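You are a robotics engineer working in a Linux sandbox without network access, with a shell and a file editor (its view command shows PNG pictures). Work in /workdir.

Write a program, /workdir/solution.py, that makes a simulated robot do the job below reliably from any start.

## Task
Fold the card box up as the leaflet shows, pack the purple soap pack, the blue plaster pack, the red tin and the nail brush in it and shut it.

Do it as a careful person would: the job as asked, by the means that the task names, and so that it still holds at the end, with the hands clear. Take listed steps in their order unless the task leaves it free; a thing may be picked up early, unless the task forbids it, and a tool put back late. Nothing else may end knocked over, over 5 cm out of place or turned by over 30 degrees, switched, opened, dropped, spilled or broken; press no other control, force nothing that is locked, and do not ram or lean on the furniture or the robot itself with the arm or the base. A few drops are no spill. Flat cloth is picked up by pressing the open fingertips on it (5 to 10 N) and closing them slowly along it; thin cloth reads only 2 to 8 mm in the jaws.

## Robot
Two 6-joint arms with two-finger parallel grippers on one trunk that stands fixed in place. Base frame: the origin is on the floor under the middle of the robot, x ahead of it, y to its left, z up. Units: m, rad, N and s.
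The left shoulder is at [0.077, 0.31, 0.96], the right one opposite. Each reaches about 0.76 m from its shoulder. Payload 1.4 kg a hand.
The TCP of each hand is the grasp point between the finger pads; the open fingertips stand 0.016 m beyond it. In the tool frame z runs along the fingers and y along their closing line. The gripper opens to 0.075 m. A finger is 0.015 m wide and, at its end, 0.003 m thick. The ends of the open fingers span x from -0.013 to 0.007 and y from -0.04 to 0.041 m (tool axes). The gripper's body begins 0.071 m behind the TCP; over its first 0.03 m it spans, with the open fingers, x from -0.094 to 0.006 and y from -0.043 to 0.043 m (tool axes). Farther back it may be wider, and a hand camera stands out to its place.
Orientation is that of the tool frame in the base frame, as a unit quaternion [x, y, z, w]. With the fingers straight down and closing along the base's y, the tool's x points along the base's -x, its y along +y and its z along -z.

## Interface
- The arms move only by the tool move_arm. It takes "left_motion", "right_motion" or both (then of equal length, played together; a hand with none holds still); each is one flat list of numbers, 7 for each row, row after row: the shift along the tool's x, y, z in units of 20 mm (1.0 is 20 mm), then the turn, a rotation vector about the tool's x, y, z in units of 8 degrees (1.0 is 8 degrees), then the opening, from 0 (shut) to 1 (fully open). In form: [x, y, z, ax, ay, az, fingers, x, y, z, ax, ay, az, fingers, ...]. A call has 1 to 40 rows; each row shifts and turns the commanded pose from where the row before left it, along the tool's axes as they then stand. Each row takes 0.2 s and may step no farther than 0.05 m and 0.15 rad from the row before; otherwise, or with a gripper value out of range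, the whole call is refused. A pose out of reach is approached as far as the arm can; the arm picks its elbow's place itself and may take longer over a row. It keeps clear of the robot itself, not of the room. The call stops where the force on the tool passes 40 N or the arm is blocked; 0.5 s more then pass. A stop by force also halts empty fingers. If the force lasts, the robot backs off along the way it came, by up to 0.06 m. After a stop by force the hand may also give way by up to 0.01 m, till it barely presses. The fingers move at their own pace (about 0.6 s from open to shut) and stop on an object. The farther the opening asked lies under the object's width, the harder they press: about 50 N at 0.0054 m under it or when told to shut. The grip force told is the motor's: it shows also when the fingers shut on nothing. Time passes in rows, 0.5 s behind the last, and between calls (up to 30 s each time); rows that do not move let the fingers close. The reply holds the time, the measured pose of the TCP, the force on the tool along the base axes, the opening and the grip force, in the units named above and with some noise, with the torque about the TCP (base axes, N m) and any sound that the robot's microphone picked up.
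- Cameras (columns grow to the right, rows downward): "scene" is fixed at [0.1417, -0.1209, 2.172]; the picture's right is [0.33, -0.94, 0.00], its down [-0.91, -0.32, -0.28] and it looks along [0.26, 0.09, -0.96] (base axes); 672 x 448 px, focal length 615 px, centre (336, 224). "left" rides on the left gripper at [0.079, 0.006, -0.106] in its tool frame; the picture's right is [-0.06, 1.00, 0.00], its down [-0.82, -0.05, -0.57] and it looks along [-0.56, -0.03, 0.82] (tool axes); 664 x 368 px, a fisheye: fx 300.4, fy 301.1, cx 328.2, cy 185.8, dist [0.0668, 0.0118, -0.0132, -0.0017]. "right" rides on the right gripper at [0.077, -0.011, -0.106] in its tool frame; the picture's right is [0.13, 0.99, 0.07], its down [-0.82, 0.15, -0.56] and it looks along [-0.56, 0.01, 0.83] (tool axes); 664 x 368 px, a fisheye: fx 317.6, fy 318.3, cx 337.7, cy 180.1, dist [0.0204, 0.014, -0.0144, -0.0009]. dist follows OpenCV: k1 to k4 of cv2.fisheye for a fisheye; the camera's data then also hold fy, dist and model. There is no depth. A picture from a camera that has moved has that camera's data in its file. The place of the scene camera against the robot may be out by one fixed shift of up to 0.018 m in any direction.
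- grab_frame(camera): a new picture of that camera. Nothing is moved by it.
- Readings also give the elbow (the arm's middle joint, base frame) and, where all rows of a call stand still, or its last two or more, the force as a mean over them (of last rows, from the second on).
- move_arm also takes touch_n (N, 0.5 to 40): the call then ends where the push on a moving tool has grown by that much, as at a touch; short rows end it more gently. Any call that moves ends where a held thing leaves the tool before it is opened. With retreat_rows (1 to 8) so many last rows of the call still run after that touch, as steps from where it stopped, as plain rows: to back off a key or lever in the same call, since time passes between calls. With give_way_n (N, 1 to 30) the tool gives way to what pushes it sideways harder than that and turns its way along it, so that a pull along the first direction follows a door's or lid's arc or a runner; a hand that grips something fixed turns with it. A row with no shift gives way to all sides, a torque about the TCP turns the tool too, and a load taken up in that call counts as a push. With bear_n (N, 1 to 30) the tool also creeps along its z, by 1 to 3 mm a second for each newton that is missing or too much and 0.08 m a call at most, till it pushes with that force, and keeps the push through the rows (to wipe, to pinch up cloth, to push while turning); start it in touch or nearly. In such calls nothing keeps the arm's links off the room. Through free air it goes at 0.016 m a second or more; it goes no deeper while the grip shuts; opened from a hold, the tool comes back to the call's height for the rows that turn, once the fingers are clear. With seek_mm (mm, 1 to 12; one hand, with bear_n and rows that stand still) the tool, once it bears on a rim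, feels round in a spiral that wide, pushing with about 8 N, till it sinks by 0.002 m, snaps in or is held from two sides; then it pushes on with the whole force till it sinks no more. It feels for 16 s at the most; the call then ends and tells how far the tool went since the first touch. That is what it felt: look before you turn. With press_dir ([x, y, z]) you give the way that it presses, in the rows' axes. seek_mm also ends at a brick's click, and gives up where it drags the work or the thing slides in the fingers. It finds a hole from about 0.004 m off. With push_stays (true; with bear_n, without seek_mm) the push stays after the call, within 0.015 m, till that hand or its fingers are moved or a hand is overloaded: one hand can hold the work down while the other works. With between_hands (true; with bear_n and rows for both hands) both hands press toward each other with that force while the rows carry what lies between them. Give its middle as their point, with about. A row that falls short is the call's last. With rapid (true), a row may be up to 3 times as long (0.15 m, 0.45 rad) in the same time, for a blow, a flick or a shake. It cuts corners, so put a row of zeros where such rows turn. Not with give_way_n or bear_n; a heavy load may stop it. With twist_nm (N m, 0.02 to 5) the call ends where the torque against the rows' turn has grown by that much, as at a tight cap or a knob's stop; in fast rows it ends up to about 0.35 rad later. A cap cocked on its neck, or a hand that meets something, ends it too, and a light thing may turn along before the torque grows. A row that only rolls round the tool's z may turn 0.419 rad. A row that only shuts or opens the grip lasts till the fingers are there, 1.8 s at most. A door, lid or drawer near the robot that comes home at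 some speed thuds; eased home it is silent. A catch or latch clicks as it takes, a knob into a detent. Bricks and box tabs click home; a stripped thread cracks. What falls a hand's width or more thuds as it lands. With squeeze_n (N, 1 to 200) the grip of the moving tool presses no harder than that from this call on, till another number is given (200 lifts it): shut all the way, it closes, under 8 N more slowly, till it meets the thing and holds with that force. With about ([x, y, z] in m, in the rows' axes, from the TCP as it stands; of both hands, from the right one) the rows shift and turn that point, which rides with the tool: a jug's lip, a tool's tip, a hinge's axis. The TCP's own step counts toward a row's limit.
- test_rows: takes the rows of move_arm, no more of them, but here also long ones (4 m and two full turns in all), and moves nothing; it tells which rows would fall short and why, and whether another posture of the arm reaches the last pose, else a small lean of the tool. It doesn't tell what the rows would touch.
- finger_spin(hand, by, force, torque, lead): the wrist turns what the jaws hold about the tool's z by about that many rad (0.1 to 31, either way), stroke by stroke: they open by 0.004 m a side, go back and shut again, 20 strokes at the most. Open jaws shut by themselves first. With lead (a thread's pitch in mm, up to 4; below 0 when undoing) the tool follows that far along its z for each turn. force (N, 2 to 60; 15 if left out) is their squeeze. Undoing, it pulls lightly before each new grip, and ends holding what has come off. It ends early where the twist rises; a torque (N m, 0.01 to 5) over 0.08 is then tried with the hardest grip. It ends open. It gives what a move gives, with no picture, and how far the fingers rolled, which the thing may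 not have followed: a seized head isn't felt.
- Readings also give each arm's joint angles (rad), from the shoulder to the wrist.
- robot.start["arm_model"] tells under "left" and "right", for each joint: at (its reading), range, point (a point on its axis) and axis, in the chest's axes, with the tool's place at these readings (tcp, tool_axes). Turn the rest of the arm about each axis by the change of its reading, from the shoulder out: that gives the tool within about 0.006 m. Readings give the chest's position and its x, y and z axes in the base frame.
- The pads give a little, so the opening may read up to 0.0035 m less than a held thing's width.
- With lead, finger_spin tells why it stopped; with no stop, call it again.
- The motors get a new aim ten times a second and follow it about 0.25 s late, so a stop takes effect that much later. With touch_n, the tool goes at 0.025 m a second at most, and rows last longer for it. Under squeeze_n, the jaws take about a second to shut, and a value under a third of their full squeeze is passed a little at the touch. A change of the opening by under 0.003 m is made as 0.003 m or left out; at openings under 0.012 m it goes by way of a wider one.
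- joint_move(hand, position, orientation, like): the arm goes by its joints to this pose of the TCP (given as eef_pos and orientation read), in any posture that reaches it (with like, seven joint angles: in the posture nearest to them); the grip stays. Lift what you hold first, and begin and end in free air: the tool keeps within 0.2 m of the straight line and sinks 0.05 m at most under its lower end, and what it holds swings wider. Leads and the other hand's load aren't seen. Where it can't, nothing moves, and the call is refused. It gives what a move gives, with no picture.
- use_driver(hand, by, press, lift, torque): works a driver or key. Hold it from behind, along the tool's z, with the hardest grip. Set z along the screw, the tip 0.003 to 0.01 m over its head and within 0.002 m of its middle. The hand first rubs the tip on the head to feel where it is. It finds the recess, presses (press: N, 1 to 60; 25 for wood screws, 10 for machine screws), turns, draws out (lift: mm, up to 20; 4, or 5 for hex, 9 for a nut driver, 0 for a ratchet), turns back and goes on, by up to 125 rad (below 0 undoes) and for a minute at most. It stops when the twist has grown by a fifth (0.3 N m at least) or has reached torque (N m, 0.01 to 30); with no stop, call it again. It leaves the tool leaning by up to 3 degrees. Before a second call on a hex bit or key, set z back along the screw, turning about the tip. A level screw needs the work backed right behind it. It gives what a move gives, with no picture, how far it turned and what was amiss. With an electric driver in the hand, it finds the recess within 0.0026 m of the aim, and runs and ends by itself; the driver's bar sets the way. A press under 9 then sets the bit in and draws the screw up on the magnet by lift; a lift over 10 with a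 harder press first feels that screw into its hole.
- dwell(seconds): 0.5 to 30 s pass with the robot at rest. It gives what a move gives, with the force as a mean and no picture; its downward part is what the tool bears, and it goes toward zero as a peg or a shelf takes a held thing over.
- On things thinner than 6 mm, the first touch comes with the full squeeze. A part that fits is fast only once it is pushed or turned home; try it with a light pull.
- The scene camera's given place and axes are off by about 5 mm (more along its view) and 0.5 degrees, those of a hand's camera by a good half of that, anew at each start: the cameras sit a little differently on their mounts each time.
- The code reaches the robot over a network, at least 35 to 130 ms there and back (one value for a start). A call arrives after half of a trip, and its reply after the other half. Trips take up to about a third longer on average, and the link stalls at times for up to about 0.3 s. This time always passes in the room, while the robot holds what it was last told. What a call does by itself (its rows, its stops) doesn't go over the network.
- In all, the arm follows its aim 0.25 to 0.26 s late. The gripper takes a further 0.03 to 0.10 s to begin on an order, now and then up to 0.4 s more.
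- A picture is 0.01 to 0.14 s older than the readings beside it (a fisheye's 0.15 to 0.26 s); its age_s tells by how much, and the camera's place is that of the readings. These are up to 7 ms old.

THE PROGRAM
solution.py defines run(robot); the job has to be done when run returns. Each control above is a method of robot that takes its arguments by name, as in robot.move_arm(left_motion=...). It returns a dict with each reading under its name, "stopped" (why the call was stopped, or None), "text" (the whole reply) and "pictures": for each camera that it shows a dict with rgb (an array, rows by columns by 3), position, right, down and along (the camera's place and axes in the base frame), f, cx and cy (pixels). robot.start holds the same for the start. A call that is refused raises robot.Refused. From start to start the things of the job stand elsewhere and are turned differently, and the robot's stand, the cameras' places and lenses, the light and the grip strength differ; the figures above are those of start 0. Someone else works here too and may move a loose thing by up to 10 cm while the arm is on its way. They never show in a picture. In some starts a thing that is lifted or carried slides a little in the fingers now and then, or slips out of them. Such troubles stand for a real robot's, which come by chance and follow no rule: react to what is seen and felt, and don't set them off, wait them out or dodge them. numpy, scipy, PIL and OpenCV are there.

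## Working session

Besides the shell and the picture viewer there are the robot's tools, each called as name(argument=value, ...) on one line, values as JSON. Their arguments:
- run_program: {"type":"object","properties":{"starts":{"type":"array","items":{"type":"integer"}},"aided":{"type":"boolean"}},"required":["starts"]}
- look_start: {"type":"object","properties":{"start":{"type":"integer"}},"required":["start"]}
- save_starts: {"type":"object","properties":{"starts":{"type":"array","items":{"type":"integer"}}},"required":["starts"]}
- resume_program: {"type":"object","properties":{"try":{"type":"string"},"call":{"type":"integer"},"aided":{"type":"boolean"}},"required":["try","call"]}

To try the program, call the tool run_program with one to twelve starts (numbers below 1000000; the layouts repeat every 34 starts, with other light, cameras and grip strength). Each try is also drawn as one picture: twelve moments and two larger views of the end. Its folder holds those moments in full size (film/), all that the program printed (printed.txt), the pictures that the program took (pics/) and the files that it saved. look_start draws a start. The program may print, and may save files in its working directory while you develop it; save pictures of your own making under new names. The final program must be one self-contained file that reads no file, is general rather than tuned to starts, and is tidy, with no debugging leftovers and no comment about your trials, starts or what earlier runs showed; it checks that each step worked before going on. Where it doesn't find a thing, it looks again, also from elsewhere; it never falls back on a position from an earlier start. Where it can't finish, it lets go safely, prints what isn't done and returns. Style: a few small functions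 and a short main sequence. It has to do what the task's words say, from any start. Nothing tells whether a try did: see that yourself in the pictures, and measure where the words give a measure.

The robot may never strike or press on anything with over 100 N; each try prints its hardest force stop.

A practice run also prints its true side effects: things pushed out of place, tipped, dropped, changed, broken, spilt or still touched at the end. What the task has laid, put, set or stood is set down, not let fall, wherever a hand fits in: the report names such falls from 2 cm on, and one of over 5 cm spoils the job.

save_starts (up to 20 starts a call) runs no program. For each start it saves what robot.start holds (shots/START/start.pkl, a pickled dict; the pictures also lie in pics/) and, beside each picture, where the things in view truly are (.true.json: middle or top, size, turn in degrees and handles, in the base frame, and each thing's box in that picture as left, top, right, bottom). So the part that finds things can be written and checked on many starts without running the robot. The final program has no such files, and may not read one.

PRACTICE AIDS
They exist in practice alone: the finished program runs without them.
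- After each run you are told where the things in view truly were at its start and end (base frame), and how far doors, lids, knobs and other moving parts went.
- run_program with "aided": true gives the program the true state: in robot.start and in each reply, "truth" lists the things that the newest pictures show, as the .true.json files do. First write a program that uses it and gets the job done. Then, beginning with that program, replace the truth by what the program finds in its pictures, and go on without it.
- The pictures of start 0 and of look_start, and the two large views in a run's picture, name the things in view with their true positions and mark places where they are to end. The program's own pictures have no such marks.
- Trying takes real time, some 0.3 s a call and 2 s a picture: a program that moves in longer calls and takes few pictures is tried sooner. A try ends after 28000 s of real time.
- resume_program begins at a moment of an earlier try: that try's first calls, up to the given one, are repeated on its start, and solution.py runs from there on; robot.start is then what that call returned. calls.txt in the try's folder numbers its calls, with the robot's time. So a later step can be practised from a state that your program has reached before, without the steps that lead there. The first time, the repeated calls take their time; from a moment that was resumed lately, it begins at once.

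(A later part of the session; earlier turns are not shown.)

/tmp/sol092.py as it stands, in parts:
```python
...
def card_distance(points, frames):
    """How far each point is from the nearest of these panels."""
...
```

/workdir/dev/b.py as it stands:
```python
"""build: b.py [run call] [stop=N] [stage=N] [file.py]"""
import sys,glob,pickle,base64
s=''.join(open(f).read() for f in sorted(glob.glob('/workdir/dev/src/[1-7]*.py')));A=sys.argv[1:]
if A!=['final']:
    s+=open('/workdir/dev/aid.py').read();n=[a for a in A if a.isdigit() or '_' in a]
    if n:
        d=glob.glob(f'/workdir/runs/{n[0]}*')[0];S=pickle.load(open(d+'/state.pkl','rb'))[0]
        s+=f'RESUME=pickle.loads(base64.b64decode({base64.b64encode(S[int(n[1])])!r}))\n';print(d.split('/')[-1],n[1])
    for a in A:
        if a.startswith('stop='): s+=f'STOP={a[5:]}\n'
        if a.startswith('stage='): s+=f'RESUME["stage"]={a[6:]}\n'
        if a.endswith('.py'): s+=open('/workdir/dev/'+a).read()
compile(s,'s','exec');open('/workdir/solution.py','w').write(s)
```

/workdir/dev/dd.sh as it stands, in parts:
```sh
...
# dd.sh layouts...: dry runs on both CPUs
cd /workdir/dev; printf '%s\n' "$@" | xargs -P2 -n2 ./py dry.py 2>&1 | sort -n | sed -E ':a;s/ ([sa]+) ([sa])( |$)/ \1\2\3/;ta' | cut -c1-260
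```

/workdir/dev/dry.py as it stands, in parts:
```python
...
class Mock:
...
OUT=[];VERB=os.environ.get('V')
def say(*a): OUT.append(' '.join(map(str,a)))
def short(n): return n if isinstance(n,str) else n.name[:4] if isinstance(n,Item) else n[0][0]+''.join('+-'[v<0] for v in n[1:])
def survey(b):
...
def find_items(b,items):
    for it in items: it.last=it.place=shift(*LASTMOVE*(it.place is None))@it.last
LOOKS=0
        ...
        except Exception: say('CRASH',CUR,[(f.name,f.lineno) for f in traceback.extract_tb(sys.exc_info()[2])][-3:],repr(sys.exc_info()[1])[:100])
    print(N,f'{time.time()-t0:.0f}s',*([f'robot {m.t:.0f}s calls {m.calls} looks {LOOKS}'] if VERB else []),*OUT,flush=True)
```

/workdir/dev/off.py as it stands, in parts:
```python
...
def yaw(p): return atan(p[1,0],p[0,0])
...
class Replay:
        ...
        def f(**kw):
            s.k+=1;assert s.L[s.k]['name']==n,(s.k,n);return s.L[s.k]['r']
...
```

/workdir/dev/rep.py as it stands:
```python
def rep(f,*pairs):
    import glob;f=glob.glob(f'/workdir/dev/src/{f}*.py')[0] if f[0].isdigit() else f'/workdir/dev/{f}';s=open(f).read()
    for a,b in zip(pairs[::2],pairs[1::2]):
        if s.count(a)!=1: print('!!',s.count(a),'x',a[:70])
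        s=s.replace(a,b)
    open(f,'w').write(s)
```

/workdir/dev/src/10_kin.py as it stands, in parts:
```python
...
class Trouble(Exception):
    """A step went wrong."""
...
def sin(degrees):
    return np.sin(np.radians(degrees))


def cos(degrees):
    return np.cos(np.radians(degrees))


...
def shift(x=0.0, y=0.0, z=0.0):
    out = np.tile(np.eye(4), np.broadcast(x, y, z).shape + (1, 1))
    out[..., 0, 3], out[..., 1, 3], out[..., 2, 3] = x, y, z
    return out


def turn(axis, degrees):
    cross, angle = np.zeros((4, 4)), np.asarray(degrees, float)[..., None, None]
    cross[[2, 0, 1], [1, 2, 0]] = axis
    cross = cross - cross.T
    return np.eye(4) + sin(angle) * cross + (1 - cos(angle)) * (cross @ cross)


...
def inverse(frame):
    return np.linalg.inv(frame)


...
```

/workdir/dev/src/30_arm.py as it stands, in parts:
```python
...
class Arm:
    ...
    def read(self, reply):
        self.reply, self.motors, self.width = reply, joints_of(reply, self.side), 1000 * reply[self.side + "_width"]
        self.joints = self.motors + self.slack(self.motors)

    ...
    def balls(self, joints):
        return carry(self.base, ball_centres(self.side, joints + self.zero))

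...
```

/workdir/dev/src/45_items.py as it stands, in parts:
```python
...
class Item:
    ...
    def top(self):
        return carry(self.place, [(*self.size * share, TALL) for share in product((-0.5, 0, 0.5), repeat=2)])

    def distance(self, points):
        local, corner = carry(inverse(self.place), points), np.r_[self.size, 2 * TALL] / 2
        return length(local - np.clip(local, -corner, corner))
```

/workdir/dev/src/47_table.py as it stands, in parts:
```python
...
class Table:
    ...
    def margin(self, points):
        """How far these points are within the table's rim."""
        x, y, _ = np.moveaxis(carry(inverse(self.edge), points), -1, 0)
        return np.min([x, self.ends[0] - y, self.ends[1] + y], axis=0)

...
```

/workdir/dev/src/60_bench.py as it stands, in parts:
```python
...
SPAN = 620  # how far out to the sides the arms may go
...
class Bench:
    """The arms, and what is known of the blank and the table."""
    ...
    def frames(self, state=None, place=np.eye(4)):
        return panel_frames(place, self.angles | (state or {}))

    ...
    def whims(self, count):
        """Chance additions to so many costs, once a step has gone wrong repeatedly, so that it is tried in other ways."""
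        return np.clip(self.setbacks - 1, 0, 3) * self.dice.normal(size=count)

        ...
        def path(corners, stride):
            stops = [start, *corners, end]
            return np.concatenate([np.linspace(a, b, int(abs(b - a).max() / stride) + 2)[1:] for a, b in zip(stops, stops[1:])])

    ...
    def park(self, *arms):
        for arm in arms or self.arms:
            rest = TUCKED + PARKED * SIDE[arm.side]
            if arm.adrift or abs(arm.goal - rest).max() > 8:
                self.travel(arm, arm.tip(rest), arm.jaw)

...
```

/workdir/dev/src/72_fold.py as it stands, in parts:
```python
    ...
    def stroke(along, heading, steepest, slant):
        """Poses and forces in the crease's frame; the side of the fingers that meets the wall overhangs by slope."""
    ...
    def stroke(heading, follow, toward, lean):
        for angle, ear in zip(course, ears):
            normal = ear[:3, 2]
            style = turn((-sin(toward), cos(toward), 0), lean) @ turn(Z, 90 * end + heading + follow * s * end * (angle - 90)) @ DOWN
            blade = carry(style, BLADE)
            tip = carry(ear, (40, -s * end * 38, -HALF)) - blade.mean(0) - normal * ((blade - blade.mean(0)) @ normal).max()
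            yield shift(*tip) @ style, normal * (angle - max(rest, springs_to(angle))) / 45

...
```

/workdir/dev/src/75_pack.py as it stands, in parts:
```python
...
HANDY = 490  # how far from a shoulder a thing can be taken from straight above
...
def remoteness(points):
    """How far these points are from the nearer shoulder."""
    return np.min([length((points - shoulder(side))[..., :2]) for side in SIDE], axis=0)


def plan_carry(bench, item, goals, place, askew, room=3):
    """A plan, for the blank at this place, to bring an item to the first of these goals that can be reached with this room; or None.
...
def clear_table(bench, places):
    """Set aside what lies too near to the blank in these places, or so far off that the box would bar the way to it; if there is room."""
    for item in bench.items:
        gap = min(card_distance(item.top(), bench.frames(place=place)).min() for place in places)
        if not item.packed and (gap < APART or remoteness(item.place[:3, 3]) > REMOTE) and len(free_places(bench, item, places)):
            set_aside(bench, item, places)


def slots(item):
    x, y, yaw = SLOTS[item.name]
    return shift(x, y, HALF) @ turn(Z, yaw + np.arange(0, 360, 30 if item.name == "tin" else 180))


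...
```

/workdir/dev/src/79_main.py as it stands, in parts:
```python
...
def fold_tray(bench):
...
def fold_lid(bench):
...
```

```bash
cd /workdir/dev && cat > /tmp/ed.py <<'E'
import sys; sys.path.insert(0,'/workdir/dev')
from rep import rep
rep('75','''    """Put an item into the box. What lies far off is fetched nearer first, and the box is slid to where all of it can be put in."""
    loose = [other for other in bench.items if not other.packed]
''','''    """Put an item into the box. What lies awkwardly is laid handier first, and the box is slid to where all of it can be put in;
    after setbacks, to where this item can."""
    loose = [item] if bench.setbacks > 1 else [other for other in bench.items if not other.packed]
''',
'''        if remoteness(other.place[:3, 3]) > HANDY and not plan_carry(bench, other, slots(other), bench.place, (0,)):
''','''        if not plan_carry(bench, other, slots(other), bench.place, (0,)) and (bench.setbacks > 2 or not lies_handy(bench, other)):
''',
'''def pack(bench, item):
''','''def lies_handy(bench, item):
    """Whether an item lies near, and so that the jaws can take it squarely."""
    return remoteness(item.place[:3, 3]) < HANDY and plan_carry(bench, item, inverse(bench.place) @ item.place[None], bench.place, (0,))


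def pack(bench, item):
''',
'''- np.minimum(gaps, 180) + far * (far > HANDY))''','''- np.minimum(gaps, 180) + far * (far > HANDY) + 15 * bench.whims(len(spots)))''')
E
./py /tmp/ed.py; cat > fuzz.py <<'E'
"""fuzz.py SEED layouts...: dry runs with things displaced at random and the real retry loop"""
__name__='x';exec(open('/workdir/dev/dry.py').read())
import copy
def displace(b,it,rng):
    for _ in range(60):
        a=rng.uniform(0,360);r=rng.uniform(30,100);p=shift(r*cos(a),r*sin(a))@it.place@turn(Z,rng.uniform(-30,30));old=it.place;it.place=p;top=it.top()
        if b.table.margin(top).min()>0 and card_distance(top-18*Z,b.frames(place=b.place)).min()>8 and b.table.distance(top).min()>8 and all(o.distance(top).min()>5 for o in b.items if o is not it):
            it.last=p;return
        it.place=old
def until(b,done,task,stroke,*args):
    global CUR;CUR=stroke.__name__[:5]+(' '+short(args[0]) if args else '')
    if done() and stroke is not flatten: return
    for b.setbacks in range(6):
        try:
            find_items(b,[i for i in b.items if i.place is None]);clear_table(b,[b.place]);stroke(b,*args);return
        except Trouble as t:
            globals()['LASTMOVE']=0*X
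            say(f'!T {CUR}',[f.name for f in traceback.extract_tb(sys.exc_info()[2]) if f.name[0]!='_' and f.name not in('h','c0')][-3:],str(t)[:28],*([[(round(i.last[0,3]),round(i.last[1,3]),round(yaw(i.last))) for i in b.items if not i.packed]] if not b.setbacks else []));b.park()
    raise Trouble('GAVE UP')
seed=int(sys.argv[1]);LASTMOVE=0*X
def guarded(f):
    try: f();return True
    except Trouble as t: say('FAIL',t)
    except Exception: say('CRASH',CUR,[(f.name,f.lineno) for f in traceback.extract_tb(sys.exc_info()[2])][-3:],repr(sys.exc_info()[1])[:100])
for N in map(int,sys.argv[2:]):
    OUT.clear();CUR='';t0=time.time();rng=np.random.default_rng([seed,N]);b=Bench(Mock(N));survey(b)
    for it in b.items:
        if rng.random()<.6: displace(b,it,rng)
    if guarded(lambda:(fold_tray(b),fold_lid(b))):
        for k in range(int(os.environ.get('K',4))):
            B=c=copy.deepcopy(b);say('|')
            for it in c.items:
                if rng.random()<.6: displace(c,it,rng)
            guarded(lambda:[until(c,lambda:it.packed,'',pack,it) for it in c.items]+[until(c,lambda:False,'',shut)])
    print(N,f'{time.time()-t0:.0f}s',*[o for o in OUT if not o.startswith(('!room','draw'))],flush=True)
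E
(seq 0 33 | xargs -P2 -n1 ./py fuzz.py 1 > /tmp/fz1.txt 2>&1; echo done >> /tmp/fz1.txt) > /dev/null 2>&1 &
sleep 570; sed -E ':a;s/ ([sa]+) ([sa])( |$)/ \1\2\3/;ta' /tmp/fz1.txt | cut -c1-420
```

```text
0 38s asssssss | | | |
1 101s aassssss | !T pack soap ['set_aside', 'rake', 'choose'] no hand gets there [(510, 433, 17), (442, -660, -149), (428, 395, -3), (355, -541, -116)] !T pack soap ['set_aside', 'rake', 'choose'] no hand gets there !T pack plas ['set_aside', 'rake', 'choose'] no hand gets there [(442, -660, -149), (428, 395, -3), (355, -541, -116)] !T pack plas ['set_aside', 'rake', 'choose'] no hand gets there !T pack plas ['set_a
2 110s sssss | | | |
3 69s asasssasss | | | |
4 115s asassssss | | | |
5 112s assssssss | | | |
7 58s assssass | a | !T pack soap ['set_aside', 'rake', 'choose'] no hand gets there [(574, 393, 29), (483, -646, 16), (414, 432, 0), (383, -486, -8)] !T pack soap ['set_aside', 'rake', 'choose'] no hand gets there !T pack plas ['set_aside', 'rake', 'choose'] no hand gets there [(483, -646, 16), (414, 432, 0), (383, -486, -8)] !T pack plas ['set_aside', 'rake', 'choose'] no hand gets there !T pack plas ['set_aside', 
6 108s assasssss | | aa | |
8 34s sassssssss | !T pack soap ['set_aside', 'rake', 'choose'] no hand gets there [(460, -522, -163), (528, 426, 0), (582, 252, 141), (534, -624, -107)] !T pack soap ['set_aside', 'rake', 'choose'] no hand gets there !T pack plas ['set_aside', 'rake', 'choose'] no hand gets there [(528, 426, 0), (582, 252, 141), (534, -624, -107)] !T pack plas ['set_aside', 'rake', 'choose'] no hand gets there !T pack tin ['set_asid
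9 60s aasasssss | a | | | aa
10 115s aasssssss | | | |
12 37s asassssss | a | a | as | as
11 104s asaasssss | | | |
```

```bash
cd /workdir/dev && pkill xargs; pkill -f fuzz.py; cat > /tmp/ed.py <<'E'
import sys; sys.path.insert(0,'/workdir/dev')
from rep import rep
rep('60','''SPAN = 620  # how far out to the sides the arms may go''','''SPAN = 620  # how far out to the sides the arms may go, except over the table''',
'''self.table.distance(balls), SPAN - abs(balls[..., 1]),
''','''self.table.distance(balls),
                np.maximum(SPAN - abs(balls[..., 1]), self.table.margin(balls) + 20),
''')
E
./py /tmp/ed.py; cat > fz.sh <<'E'
#!/bin/bash
cd /workdir/dev; s=$1; shift; printf '%s\n' "$@" | xargs -P2 -n1 ./py fuzz.py $s > /tmp/fz$s.txt 2>&1; wc -l < /tmp/fz$s.txt; grep -E '!T|FAIL|CRASH|~' /tmp/fz$s.txt | sed -E ':a;s/ ([sa]+) ([sa])( |$)/ \1\2\3/;ta' | sed -E 's/(!T [^!|]*)\1+/\1* /g' | awk '{print substr($0,1,330), "FAILS", gsub(/FAIL|CRASH/,"")}'
E
chmod +x fz.sh; ./fz.sh 1 1 7 8 $(seq 13 33)
```

```text
Still running in the background as job /tmp/bash_jobs.1000/d19890b48b7a (pid 25394).
```

```bash
cat /tmp/bash_jobs.1000/d19890b48b7a/stdout
```

```text
24
21 104s asassss | !T pack soap ['set_aside', 'rake', 'choose'] no hand gets there [(456, -579, -89), (321, 439, 0), (293, -561, -150), (632, 125, -140)] !T pack soap ['set_aside', 'rake', 'choose'] no hand gets there !T pack plas ['set_aside', 'rake', 'choose'] no hand gets there [(321, 439, 0), (293, -561, -150), (632, 125, -14 FAILS 0
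```

```bash
cd /workdir/dev && grep '^21 ' /tmp/fz1.txt | cut -c700-1300; ./py b.py final; awk 'length>160' ../solution.py | wc -l; rm -rf old/src13; cp -r src old/src13; (nice ./fz.sh 2 $(seq 0 33) > /tmp/fzo2.txt; nice ./fz.sh 3 $(seq 0 33) > /tmp/fzo3.txt) >/dev/null 2>&1 &
sleep 1
```

```text
0
```

run_program(starts=[518,458,459,460,461,462])

```text
start 518: the program ran to its end; ended at 2088 s after 904 calls; force stops 0; side effects: none; picture: runs/116_start518/film.png
truly, at the start (base frame, m): card box middle [0.483, -0.062, 0.748], turned 156.0 degrees; purple soap pack middle [0.389, -0.491, 0.758], turned -155.0 degrees; card box inside top [0.482, -0.064, 0.75], turned 156.0 degrees; blue plaster pack middle [0.631, 0.183, 0.757], turned 22.0 degrees; red tin middle [0.676, 0.282, 0.757], turned 160.0 degrees; nail brush middle [0.545, -0.57, 0.759], turned -111.0 degrees; card box right lid wing middle [0.294, -0.211, 0.748], turned to 0.0 degrees (shut 90.0, open 0.0); card box lid middle [0.398, -0.253, 0.748], turned to -0.0 degrees (shut 90.0, open 0.0); card box lid flap middle [0.358, -0.342, 0.748], turned to 0.0 degrees (shut 90.0, open 0.0); card box right back ear middle [0.328, -0.11, 0.748], turned to 0.0 degrees (shut 90.0, open 0.0); card box back wall middle [0.439, -0.16, 0.748], turned to -0.0 degrees (shut 90.0, open 0.0); card box left lid wing middle [0.498, -0.302, 0.748], turned to 0.0 degrees (shut 90.0, open 0.0); card box left back ear middle [0.551, -0.209, 0.748], turned to 0.0 degrees (shut 90.0, open 0.0); card box right side middle [0.371, -0.012, 0.748], turned to -0.0 degrees (shut 90.0, open 0.0); card box left side middle [0.594, -0.112, 0.748], turned to -0.0 degrees (shut 90.0, open 0.0);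 card box right front ear middle [0.415, 0.086, 0.748], turned to -0.0 degrees (shut 90.0, open 0.0)
truly, at the end (base frame, m): card box inside top [0.431, 0.056, 0.75], turned -175.0 degrees; card box wall top middle [0.424, 0.136, 0.8], turned to 80.5 degrees (shut 90.0, open 0.0); card box front wall middle [0.424, 0.139, 0.774], turned to 89.5 degrees (shut 90.0, open 0.0); card box inner wall middle [0.425, 0.132, 0.775], turned to 98.6 degrees (shut 90.0, open 0.0)
truly, parts that move: card box right lid wing turns from 90 (shut) to 0 (open) degrees: 0 at the start, 0 to 158.6 on the way, 95.1 at the end; card box lid turns from 90 (shut) to 0 (open) degrees: -0 at the start, -1.5 to 94.7 on the way, 94.7 at the end; card box lid flap turns from 90 (shut) to 0 (open) degrees: 0 at the start, 0 to 104.7 on the way, 85.1 at the end; card box right back ear turns from 90 (shut) to 0 (open) degrees: 0 at the start, -20 to 150.4 on the way, 89.5 at the end; card box back wall turns from 90 (shut) to 0 (open) degrees: -0 at the start, -1.6 to 90.6 on the way, 87.7 at the end; card box left lid wing turns from 90 (shut) to 0 (open) degrees: 0 at the start, 0 to 172 on the way, 103.4 at the end; card box left back ear turns from 90 (shut) to 0 (open) degrees: 0 at the start, -6.6 to 159.7 on the way, 92.5 at the end; card box right side turns from 90 (shut) to 0 (open) degrees: -0 at the start, -0 to 144.8 on the way, 91.3 at the end
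lock the front wall: out of the right hand's reach
pack the nail brush: no hand can carry the nail brush

start 458: the program ran to its end; ended at 1791 s after 765 calls; force stops 0; side effects: none; picture: runs/116_start458/film.png
truly, at the start (base frame, m): card box middle [0.412, -0.129, 0.742], turned 1.0 degrees; purple soap pack middle [0.484, 0.269, 0.752], turned 66.0 degrees; card box inside top [0.412, -0.127, 0.744], turned 1.0 degrees; blue plaster pack middle [0.373, -0.433, 0.75], turned -16.0 degrees; red tin middle [0.596, 0.329, 0.75], turned -70.0 degrees; nail brush middle [0.553, -0.408, 0.752], turned 9.0 degrees; card box left front ear middle [0.291, -0.238, 0.742], turned to -0.0 degrees (shut 90.0, open 0.0); card box front wall middle [0.413, -0.236, 0.742], turned to -0.0 degrees (shut 90.0, open 0.0); card box left side middle [0.29, -0.131, 0.742], turned to 0.0 degrees (shut 90.0, open 0.0); card box wall top middle [0.414, -0.265, 0.742], turned to -0.0 degrees (shut 90.0, open 0.0); card box inner wall middle [0.414, -0.294, 0.742], turned to -0.0 degrees (shut 90.0, open 0.0); card box left back ear middle [0.289, -0.024, 0.742], turned to 0.0 degrees (shut 90.0, open 0.0); card box back wall middle [0.411, -0.022, 0.742], turned to -0.0 degrees (shut 90.0, open 0.0); card box right front ear middle [0.535, -0.235, 0.742], turned to -0.0 degrees (shut 90.0, open 0.0); card box right side middle [0.534, -0.128, 0.742], turned to 0.0 degrees (shut 90.0, open 0.0); card box right back ear middle [0.533, -0.021, 0.742], turned to 0.0 degrees (shut 90.0, open 0.0)
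truly, at the end (base frame, m): card box wall top middle [0.44, -0.137, 0.794], turned to 82.7 degrees (shut 90.0, open 0.0); card box front wall middle [0.441, -0.14, 0.768], turned to 89.5 degrees (shut 90.0, open 0.0); card box inner wall middle [0.439, -0.133, 0.769], turned to 96.4 degrees (shut 90.0, open 0.0)
truly, parts that move: card box left front ear turns from 90 (shut) to 0 (open) degrees: -0 at the start, -30 to 144.1 on the way, 89.6 at the end; card box front wall turns from 90 (shut) to 0 (open) degrees: -0 at the start, -0 to 89.9 on the way, 89.5 at the end; card box left side turns from 90 (shut) to 0 (open) degrees: 0 at the start, 0 to 147.2 on the way, 91.2 at the end; card box wall top turns from 90 (shut) to 0 (open) degrees: -0 at the start, -0 to 89.4 on the way, 82.7 at the end; card box inner wall turns from 90 (shut) to 0 (open) degrees: -0 at the start, -0 to 109.1 on the way, 96.4 at the end; card box left back ear turns from 90 (shut) to 0 (open) degrees: 0 at the start, -29.9 to 153.3 on the way, 89.5 at the end; card box back wall turns from 90 (shut) to 0 (open) degrees: -0 at the start, -1.8 to 90.5 on the way, 87.7 at the end; card box right front ear turns from 90 (shut) to 0 (open) degrees: -0 at the start, -6.1 to 135.5 on the way, 89.6 at the end

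start 459: the program ran to its end; ended at 1926 s after 825 calls; force stops 0; side effects: none; picture: runs/116_start459/film.png
truly, at the start (base frame, m): card box middle [0.479, -0.245, 0.735], turned 16.0 degrees; purple soap pack middle [0.292, -0.458, 0.744], turned 59.0 degrees; card box inside top [0.479, -0.244, 0.736], turned 16.0 degrees; blue plaster pack middle [0.421, 0.318, 0.743], turned -138.0 degrees; red tin middle [0.651, 0.074, 0.743], turned -138.0 degrees; nail brush middle [0.453, -0.594, 0.745], turned -113.0 degrees; card box left side middle [0.362, -0.279, 0.735], turned to 0.0 degrees (shut 90.0, open 0.0); card box left back ear middle [0.333, -0.176, 0.735], turned to 0.0 degrees (shut 90.0, open 0.0); card box left front ear middle [0.391, -0.382, 0.735], turned to -0.0 degrees (shut 90.0, open 0.0); card box left lid wing middle [0.314, -0.071, 0.735], turned to 0.0 degrees (shut 90.0, open 0.0); card box back wall middle [0.45, -0.142, 0.735], turned to -0.0 degrees (shut 90.0, open 0.0); card box front wall middle [0.509, -0.348, 0.735], turned to -0.0 degrees (shut 90.0, open 0.0); card box wall top middle [0.517, -0.376, 0.735], turned to -0.0 degrees (shut 90.0, open 0.0); card box lid middle [0.422, -0.044, 0.735], turned to 0.0 degrees (shut 90.0, open 0.0); card box inner wall middle [0.524, -0.403, 0.735], turned to -0.0 degrees (shut 90.0, open 0.0); card box right side middle [0.597, -0.212, 0.735], turned to 0.0 degrees (shut 90.0, open 0.0)
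truly, at the end (base frame, m): card box wall top middle [0.44, -0.125, 0.787], turned to 80.2 degrees (shut 90.0, open 0.0)
truly, parts that move: card box left side turns from 90 (shut) to 0 (open) degrees: 0 at the start, 0 to 147.3 on the way, 91.4 at the end; card box left back ear turns from 90 (shut) to 0 (open) degrees: 0 at the start, -27.2 to 152.2 on the way, 90.2 at the end; card box left front ear turns from 90 (shut) to 0 (open) degrees: -0 at the start, -26.8 to 145.7 on the way, 89.6 at the end; card box left lid wing turns from 90 (shut) to 0 (open) degrees: 0 at the start, 0 to 155.9 on the way, 93.4 at the end; card box back wall turns from 90 (shut) to 0 (open) degrees: -0 at the start, -1.7 to 90.5 on the way, 87.8 at the end; card box front wall turns from 90 (shut) to 0 (open) degrees: -0 at the start, -0 to 89.9 on the way, 89.5 at the end; card box wall top turns from 90 (shut) to 0 (open) degrees: -0 at the start, -0 to 99.7 on the way, 80.2 at the end; card box lid turns from 90 (shut) to 0 (open) degrees: 0 at the start, -0.9 to 94.7 on the way, 94.7 at the end

start 460: the program ran to its end; ended at 1936 s after 842 calls; force stops 0; side effects: none; picture: runs/116_start460/film.png
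truly, at the start (base frame, m): card box middle [0.501, -0.159, 0.734], turned -5.0 degrees; purple soap pack middle [0.468, -0.43, 0.744], turned -42.0 degrees; card box inside top [0.501, -0.157, 0.735], turned -5.0 degrees; blue plaster pack middle [0.639, 0.281, 0.743], turned 79.0 degrees; red tin middle [0.528, -0.502, 0.742], turned -31.0 degrees; nail brush middle [0.523, 0.247, 0.743], turned 52.0 degrees; card box left front ear middle [0.37, -0.256, 0.734], turned to -0.0 degrees (shut 90.0, open 0.0); card box left side middle [0.379, -0.149, 0.734], turned to 0.0 degrees (shut 90.0, open 0.0); card box front wall middle [0.492, -0.266, 0.734], turned to -0.0 degrees (shut 90.0, open 0.0); card box wall top middle [0.489, -0.295, 0.734], turned to -0.0 degrees (shut 90.0, open 0.0); card box inner wall middle [0.487, -0.323, 0.734], turned to -0.0 degrees (shut 90.0, open 0.0); card box left back ear middle [0.388, -0.042, 0.734], turned to 0.0 degrees (shut 90.0, open 0.0); card box back wall middle [0.51, -0.052, 0.734], turned to -0.0 degrees (shut 90.0, open 0.0); card box right front ear middle [0.613, -0.276, 0.734], turned to -0.0 degrees (shut 90.0, open 0.0); card box left lid wing middle [0.407, 0.062, 0.734], turned to 0.0 degrees (shut 90.0, open 0.0); card box right side middle [0.622, -0.169, 0.734], turned to 0.0 degrees (shut 90.0, open 0.0)
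truly, at the end (base frame, m): card box inside top [0.436, -0.089, 0.735], turned 3.0 degrees; card box wall top middle [0.44, -0.169, 0.785], turned to 80.7 degrees (shut 90.0, open 0.0); card box front wall middle [0.44, -0.172, 0.759], turned to 89.5 degrees (shut 90.0, open 0.0); card box inner wall middle [0.439, -0.165, 0.761], turned to 98.4 degrees (shut 90.0, open 0.0); card box lid flap middle [0.439, -0.161, 0.757], turned to 85.1 degrees (shut 90.0, open 0.0); card box left side middle [0.34, -0.095, 0.759], turned to 91.1 degrees (shut 90.0, open 0.0)
truly, parts that move: card box left front ear turns from 90 (shut) to 0 (open) degrees: -0 at the start, -22.8 to 152.2 on the way, 89.6 at the end; card box left side turns from 90 (shut) to 0 (open) degrees: 0 at the start, 0 to 144.3 on the way, 91.1 at the end; card box front wall turns from 90 (shut) to 0 (open) degrees: -0 at the start, -0 to 89.9 on the way, 89.5 at the end; card box wall top turns from 90 (shut) to 0 (open) degrees: -0 at the start, -0 to 96.1 on the way, 80.7 at the end; card box inner wall turns from 90 (shut) to 0 (open) degrees: -0 at the start, -0.2 to 108.1 on the way, 98.4 at the end; card box left back ear turns from 90 (shut) to 0 (open) degrees: 0 at the start, -22.8 to 149 on the way, 90 at the end; card box back wall turns from 90 (shut) to 0 (open) degrees: -0 at the start, -1.7 to 90.5 on the way, 87.8 at the end; card box right front ear turns from 90 (shut) to 0 (open) degrees: -0 at the start, -5.7 to 147.9 on the way, 89.6 at the end
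pack the plaster pack: no hand can carry the plaster pack

start 461: the program ran to its end; ended at 2034 s after 878 calls; force stops 0; side effects: none; picture: runs/116_start461/film.png
truly, at the start (base frame, m): card box middle [0.325, -0.075, 0.75], turned -8.0 degrees; purple soap pack middle [0.627, -0.396, 0.76], turned -156.0 degrees; card box inside top [0.326, -0.073, 0.752], turned -8.0 degrees; blue plaster pack middle [0.447, 0.342, 0.759], turned -40.0 degrees; red tin middle [0.314, -0.331, 0.758], turned -60.0 degrees; nail brush middle [0.364, 0.328, 0.759], turned 92.0 degrees; card box wall top middle [0.306, -0.21, 0.75], turned to -0.0 degrees (shut 90.0, open 0.0); card box inner wall middle [0.302, -0.238, 0.75], turned to -0.0 degrees (shut 90.0, open 0.0); card box front wall middle [0.31, -0.181, 0.75], turned to -0.0 degrees (shut 90.0, open 0.0); card box lid middle [0.355, 0.132, 0.75], turned to 0.0 degrees (shut 90.0, open 0.0); card box left lid wing middle [0.245, 0.151, 0.75], turned to 0.0 degrees (shut 90.0, open 0.0); card box back wall middle [0.341, 0.031, 0.75], turned to -0.0 degrees (shut 90.0, open 0.0); card box right front ear middle [0.431, -0.199, 0.75], turned to -0.0 degrees (shut 90.0, open 0.0); card box left back ear middle [0.22, 0.048, 0.75], turned to 0.0 degrees (shut 90.0, open 0.0); card box lid flap middle [0.369, 0.229, 0.75], turned to 0.0 degrees (shut 90.0, open 0.0); card box left front ear middle [0.189, -0.164, 0.75], turned to -0.0 degrees (shut 90.0, open 0.0)
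truly, at the end (base frame, m): card box inside top [0.415, -0.062, 0.752], turned 11.0 degrees; card box wall top middle [0.43, -0.141, 0.802], turned to 80.5 degrees (shut 90.0, open 0.0); card box front wall middle [0.43, -0.144, 0.776], turned to 89.5 degrees (shut 90.0, open 0.0); card box inner wall middle [0.429, -0.137, 0.777], turned to 98.6 degrees (shut 90.0, open 0.0)
truly, parts that move: card box wall top turns from 90 (shut) to 0 (open) degrees: -0 at the start, -0 to 93.5 on the way, 80.5 at the end; card box inner wall turns from 90 (shut) to 0 (open) degrees: -0 at the start, -0 to 108.8 on the way, 98.6 at the end; card box front wall turns from 90 (shut) to 0 (open) degrees: -0 at the start, -0 to 89.9 on the way, 89.5 at the end; card box lid turns from 90 (shut) to 0 (open) degrees: 0 at the start, -2.2 to 94.7 on the way, 94.7 at the end; card box left lid wing turns from 90 (shut) to 0 (open) degrees: 0 at the start, 0 to 170 on the way, 101.8 at the end; card box back wall turns from 90 (shut) to 0 (open) degrees: -0 at the start, -1.8 to 90.6 on the way, 87.7 at the end; card box right front ear turns from 90 (shut) to 0 (open) degrees: -0 at the start, -6.2 to 143.7 on the way, 89.6 at the end; card box left back ear turns from 90 (shut) to 0 (open) degrees: 0 at the start, -27.9 to 150.5 on the way, 93.7 at the end
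pack the tin: the tin is not in the hand

start 462: the program ran to its end; ended at 1952 s after 794 calls; force stops 0; side effects: none; picture: runs/116_start462/film.png
truly, at the start (base frame, m): card box middle [0.394, -0.087, 0.735], turned -5.0 degrees; purple soap pack middle [0.582, 0.311, 0.744], turned -35.0 degrees; card box inside top [0.394, -0.085, 0.736], turned -5.0 degrees; blue plaster pack middle [0.374, -0.417, 0.743], turned 160.0 degrees; red tin middle [0.357, 0.355, 0.744], turned -2.0 degrees; nail brush middle [0.444, -0.497, 0.744], turned -8.0 degrees; card box front wall middle [0.384, -0.194, 0.735], turned to -0.0 degrees (shut 90.0, open 0.0); card box wall top middle [0.381, -0.222, 0.735], turned to -0.0 degrees (shut 90.0, open 0.0); card box inner wall middle [0.378, -0.251, 0.735], turned to -0.0 degrees (shut 90.0, open 0.0); card box left front ear middle [0.262, -0.182, 0.735], turned to -0.0 degrees (shut 90.0, open 0.0); card box left side middle [0.272, -0.075, 0.735], turned to -0.0 degrees (shut 90.0, open 0.0); card box right front ear middle [0.505, -0.205, 0.735], turned to -0.0 degrees (shut 90.0, open 0.0); card box right side middle [0.516, -0.098, 0.735], turned to 0.0 degrees (shut 90.0, open 0.0); card box back wall middle [0.404, 0.02, 0.735], turned to -0.0 degrees (shut 90.0, open 0.0); card box left back ear middle [0.283, 0.031, 0.735], turned to 0.0 degrees (shut 90.0, open 0.0); card box lid flap middle [0.423, 0.219, 0.735], turned to 0.0 degrees (shut 90.0, open 0.0)
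truly, at the end (base frame, m): card box middle [0.413, -0.077, 0.735], turned 4.0 degrees; card box inside top [0.413, -0.075, 0.736], turned 4.0 degrees; card box wall top middle [0.419, -0.155, 0.786], turned to 80.7 degrees (shut 90.0, open 0.0); card box front wall middle [0.419, -0.159, 0.76], turned to 89.5 degrees (shut 90.0, open 0.0); card box inner wall middle [0.418, -0.152, 0.762], turned to 98.4 degrees (shut 90.0, open 0.0)
truly, parts that move: card box front wall turns from 90 (shut) to 0 (open) degrees: -0 at the start, -0 to 89.9 on the way, 89.5 at the end; card box wall top turns from 90 (shut) to 0 (open) degrees: -0 at the start, -0 to 93.3 on the way, 80.7 at the end; card box inner wall turns from 90 (shut) to 0 (open) degrees: -0 at the start, -0 to 109.1 on the way, 98.4 at the end; card box left front ear turns from 90 (shut) to 0 (open) degrees: -0 at the start, -33 to 148 on the way, 89.6 at the end; card box left side turns from 90 (shut) to 0 (open) degrees: -0 at the start, -0 to 147.9 on the way, 90 at the end; card box right front ear turns from 90 (shut) to 0 (open) degrees: -0 at the start, -6.4 to 139.6 on the way, 89.6 at the end; card box right side turns from 90 (shut) to 0 (open) degrees: 0 at the start, 0 to 138.9 on the way, 88.7 at the end; card box back wall turns from 90 (shut) to 0 (open) degrees: -0 at the start, -1.9 to 90.5 on the way, 87.7 at the end
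```

```bash
cd /workdir/dev && ./py fin.py 116; cat /tmp/fzo2.txt /tmp/fzo3.txt; wc -l /tmp/fz[23].txt
```

```text
34
21 311s asassss | as | a !T pack soap ['until', 'pack', 'better_place'] no place on the table suits [(503, -506, -80), (230, 397, 14), (238, -540, 30), (540, 297, -60)] !T pack soap ['until', 'pack', 'better_place'] no place on the table suits !T pack plas ['until', 'pack', 'better_place'] no place on the table suits [(230, 397, FAILS 0
29 0s !T raise s+ ['set_aside', 'rake', 'choose'] no hand gets there [(602, -518, 57), (497, 275, 31), (419, -570, -50), (819, 258, -6)] !T raise s+ ['set_aside', 'rake', 'choose'] no hand gets there * FAIL GAVE UP FAILS 1
  34 /tmp/fz2.txt
   9 /tmp/fz3.txt
  43 total
```

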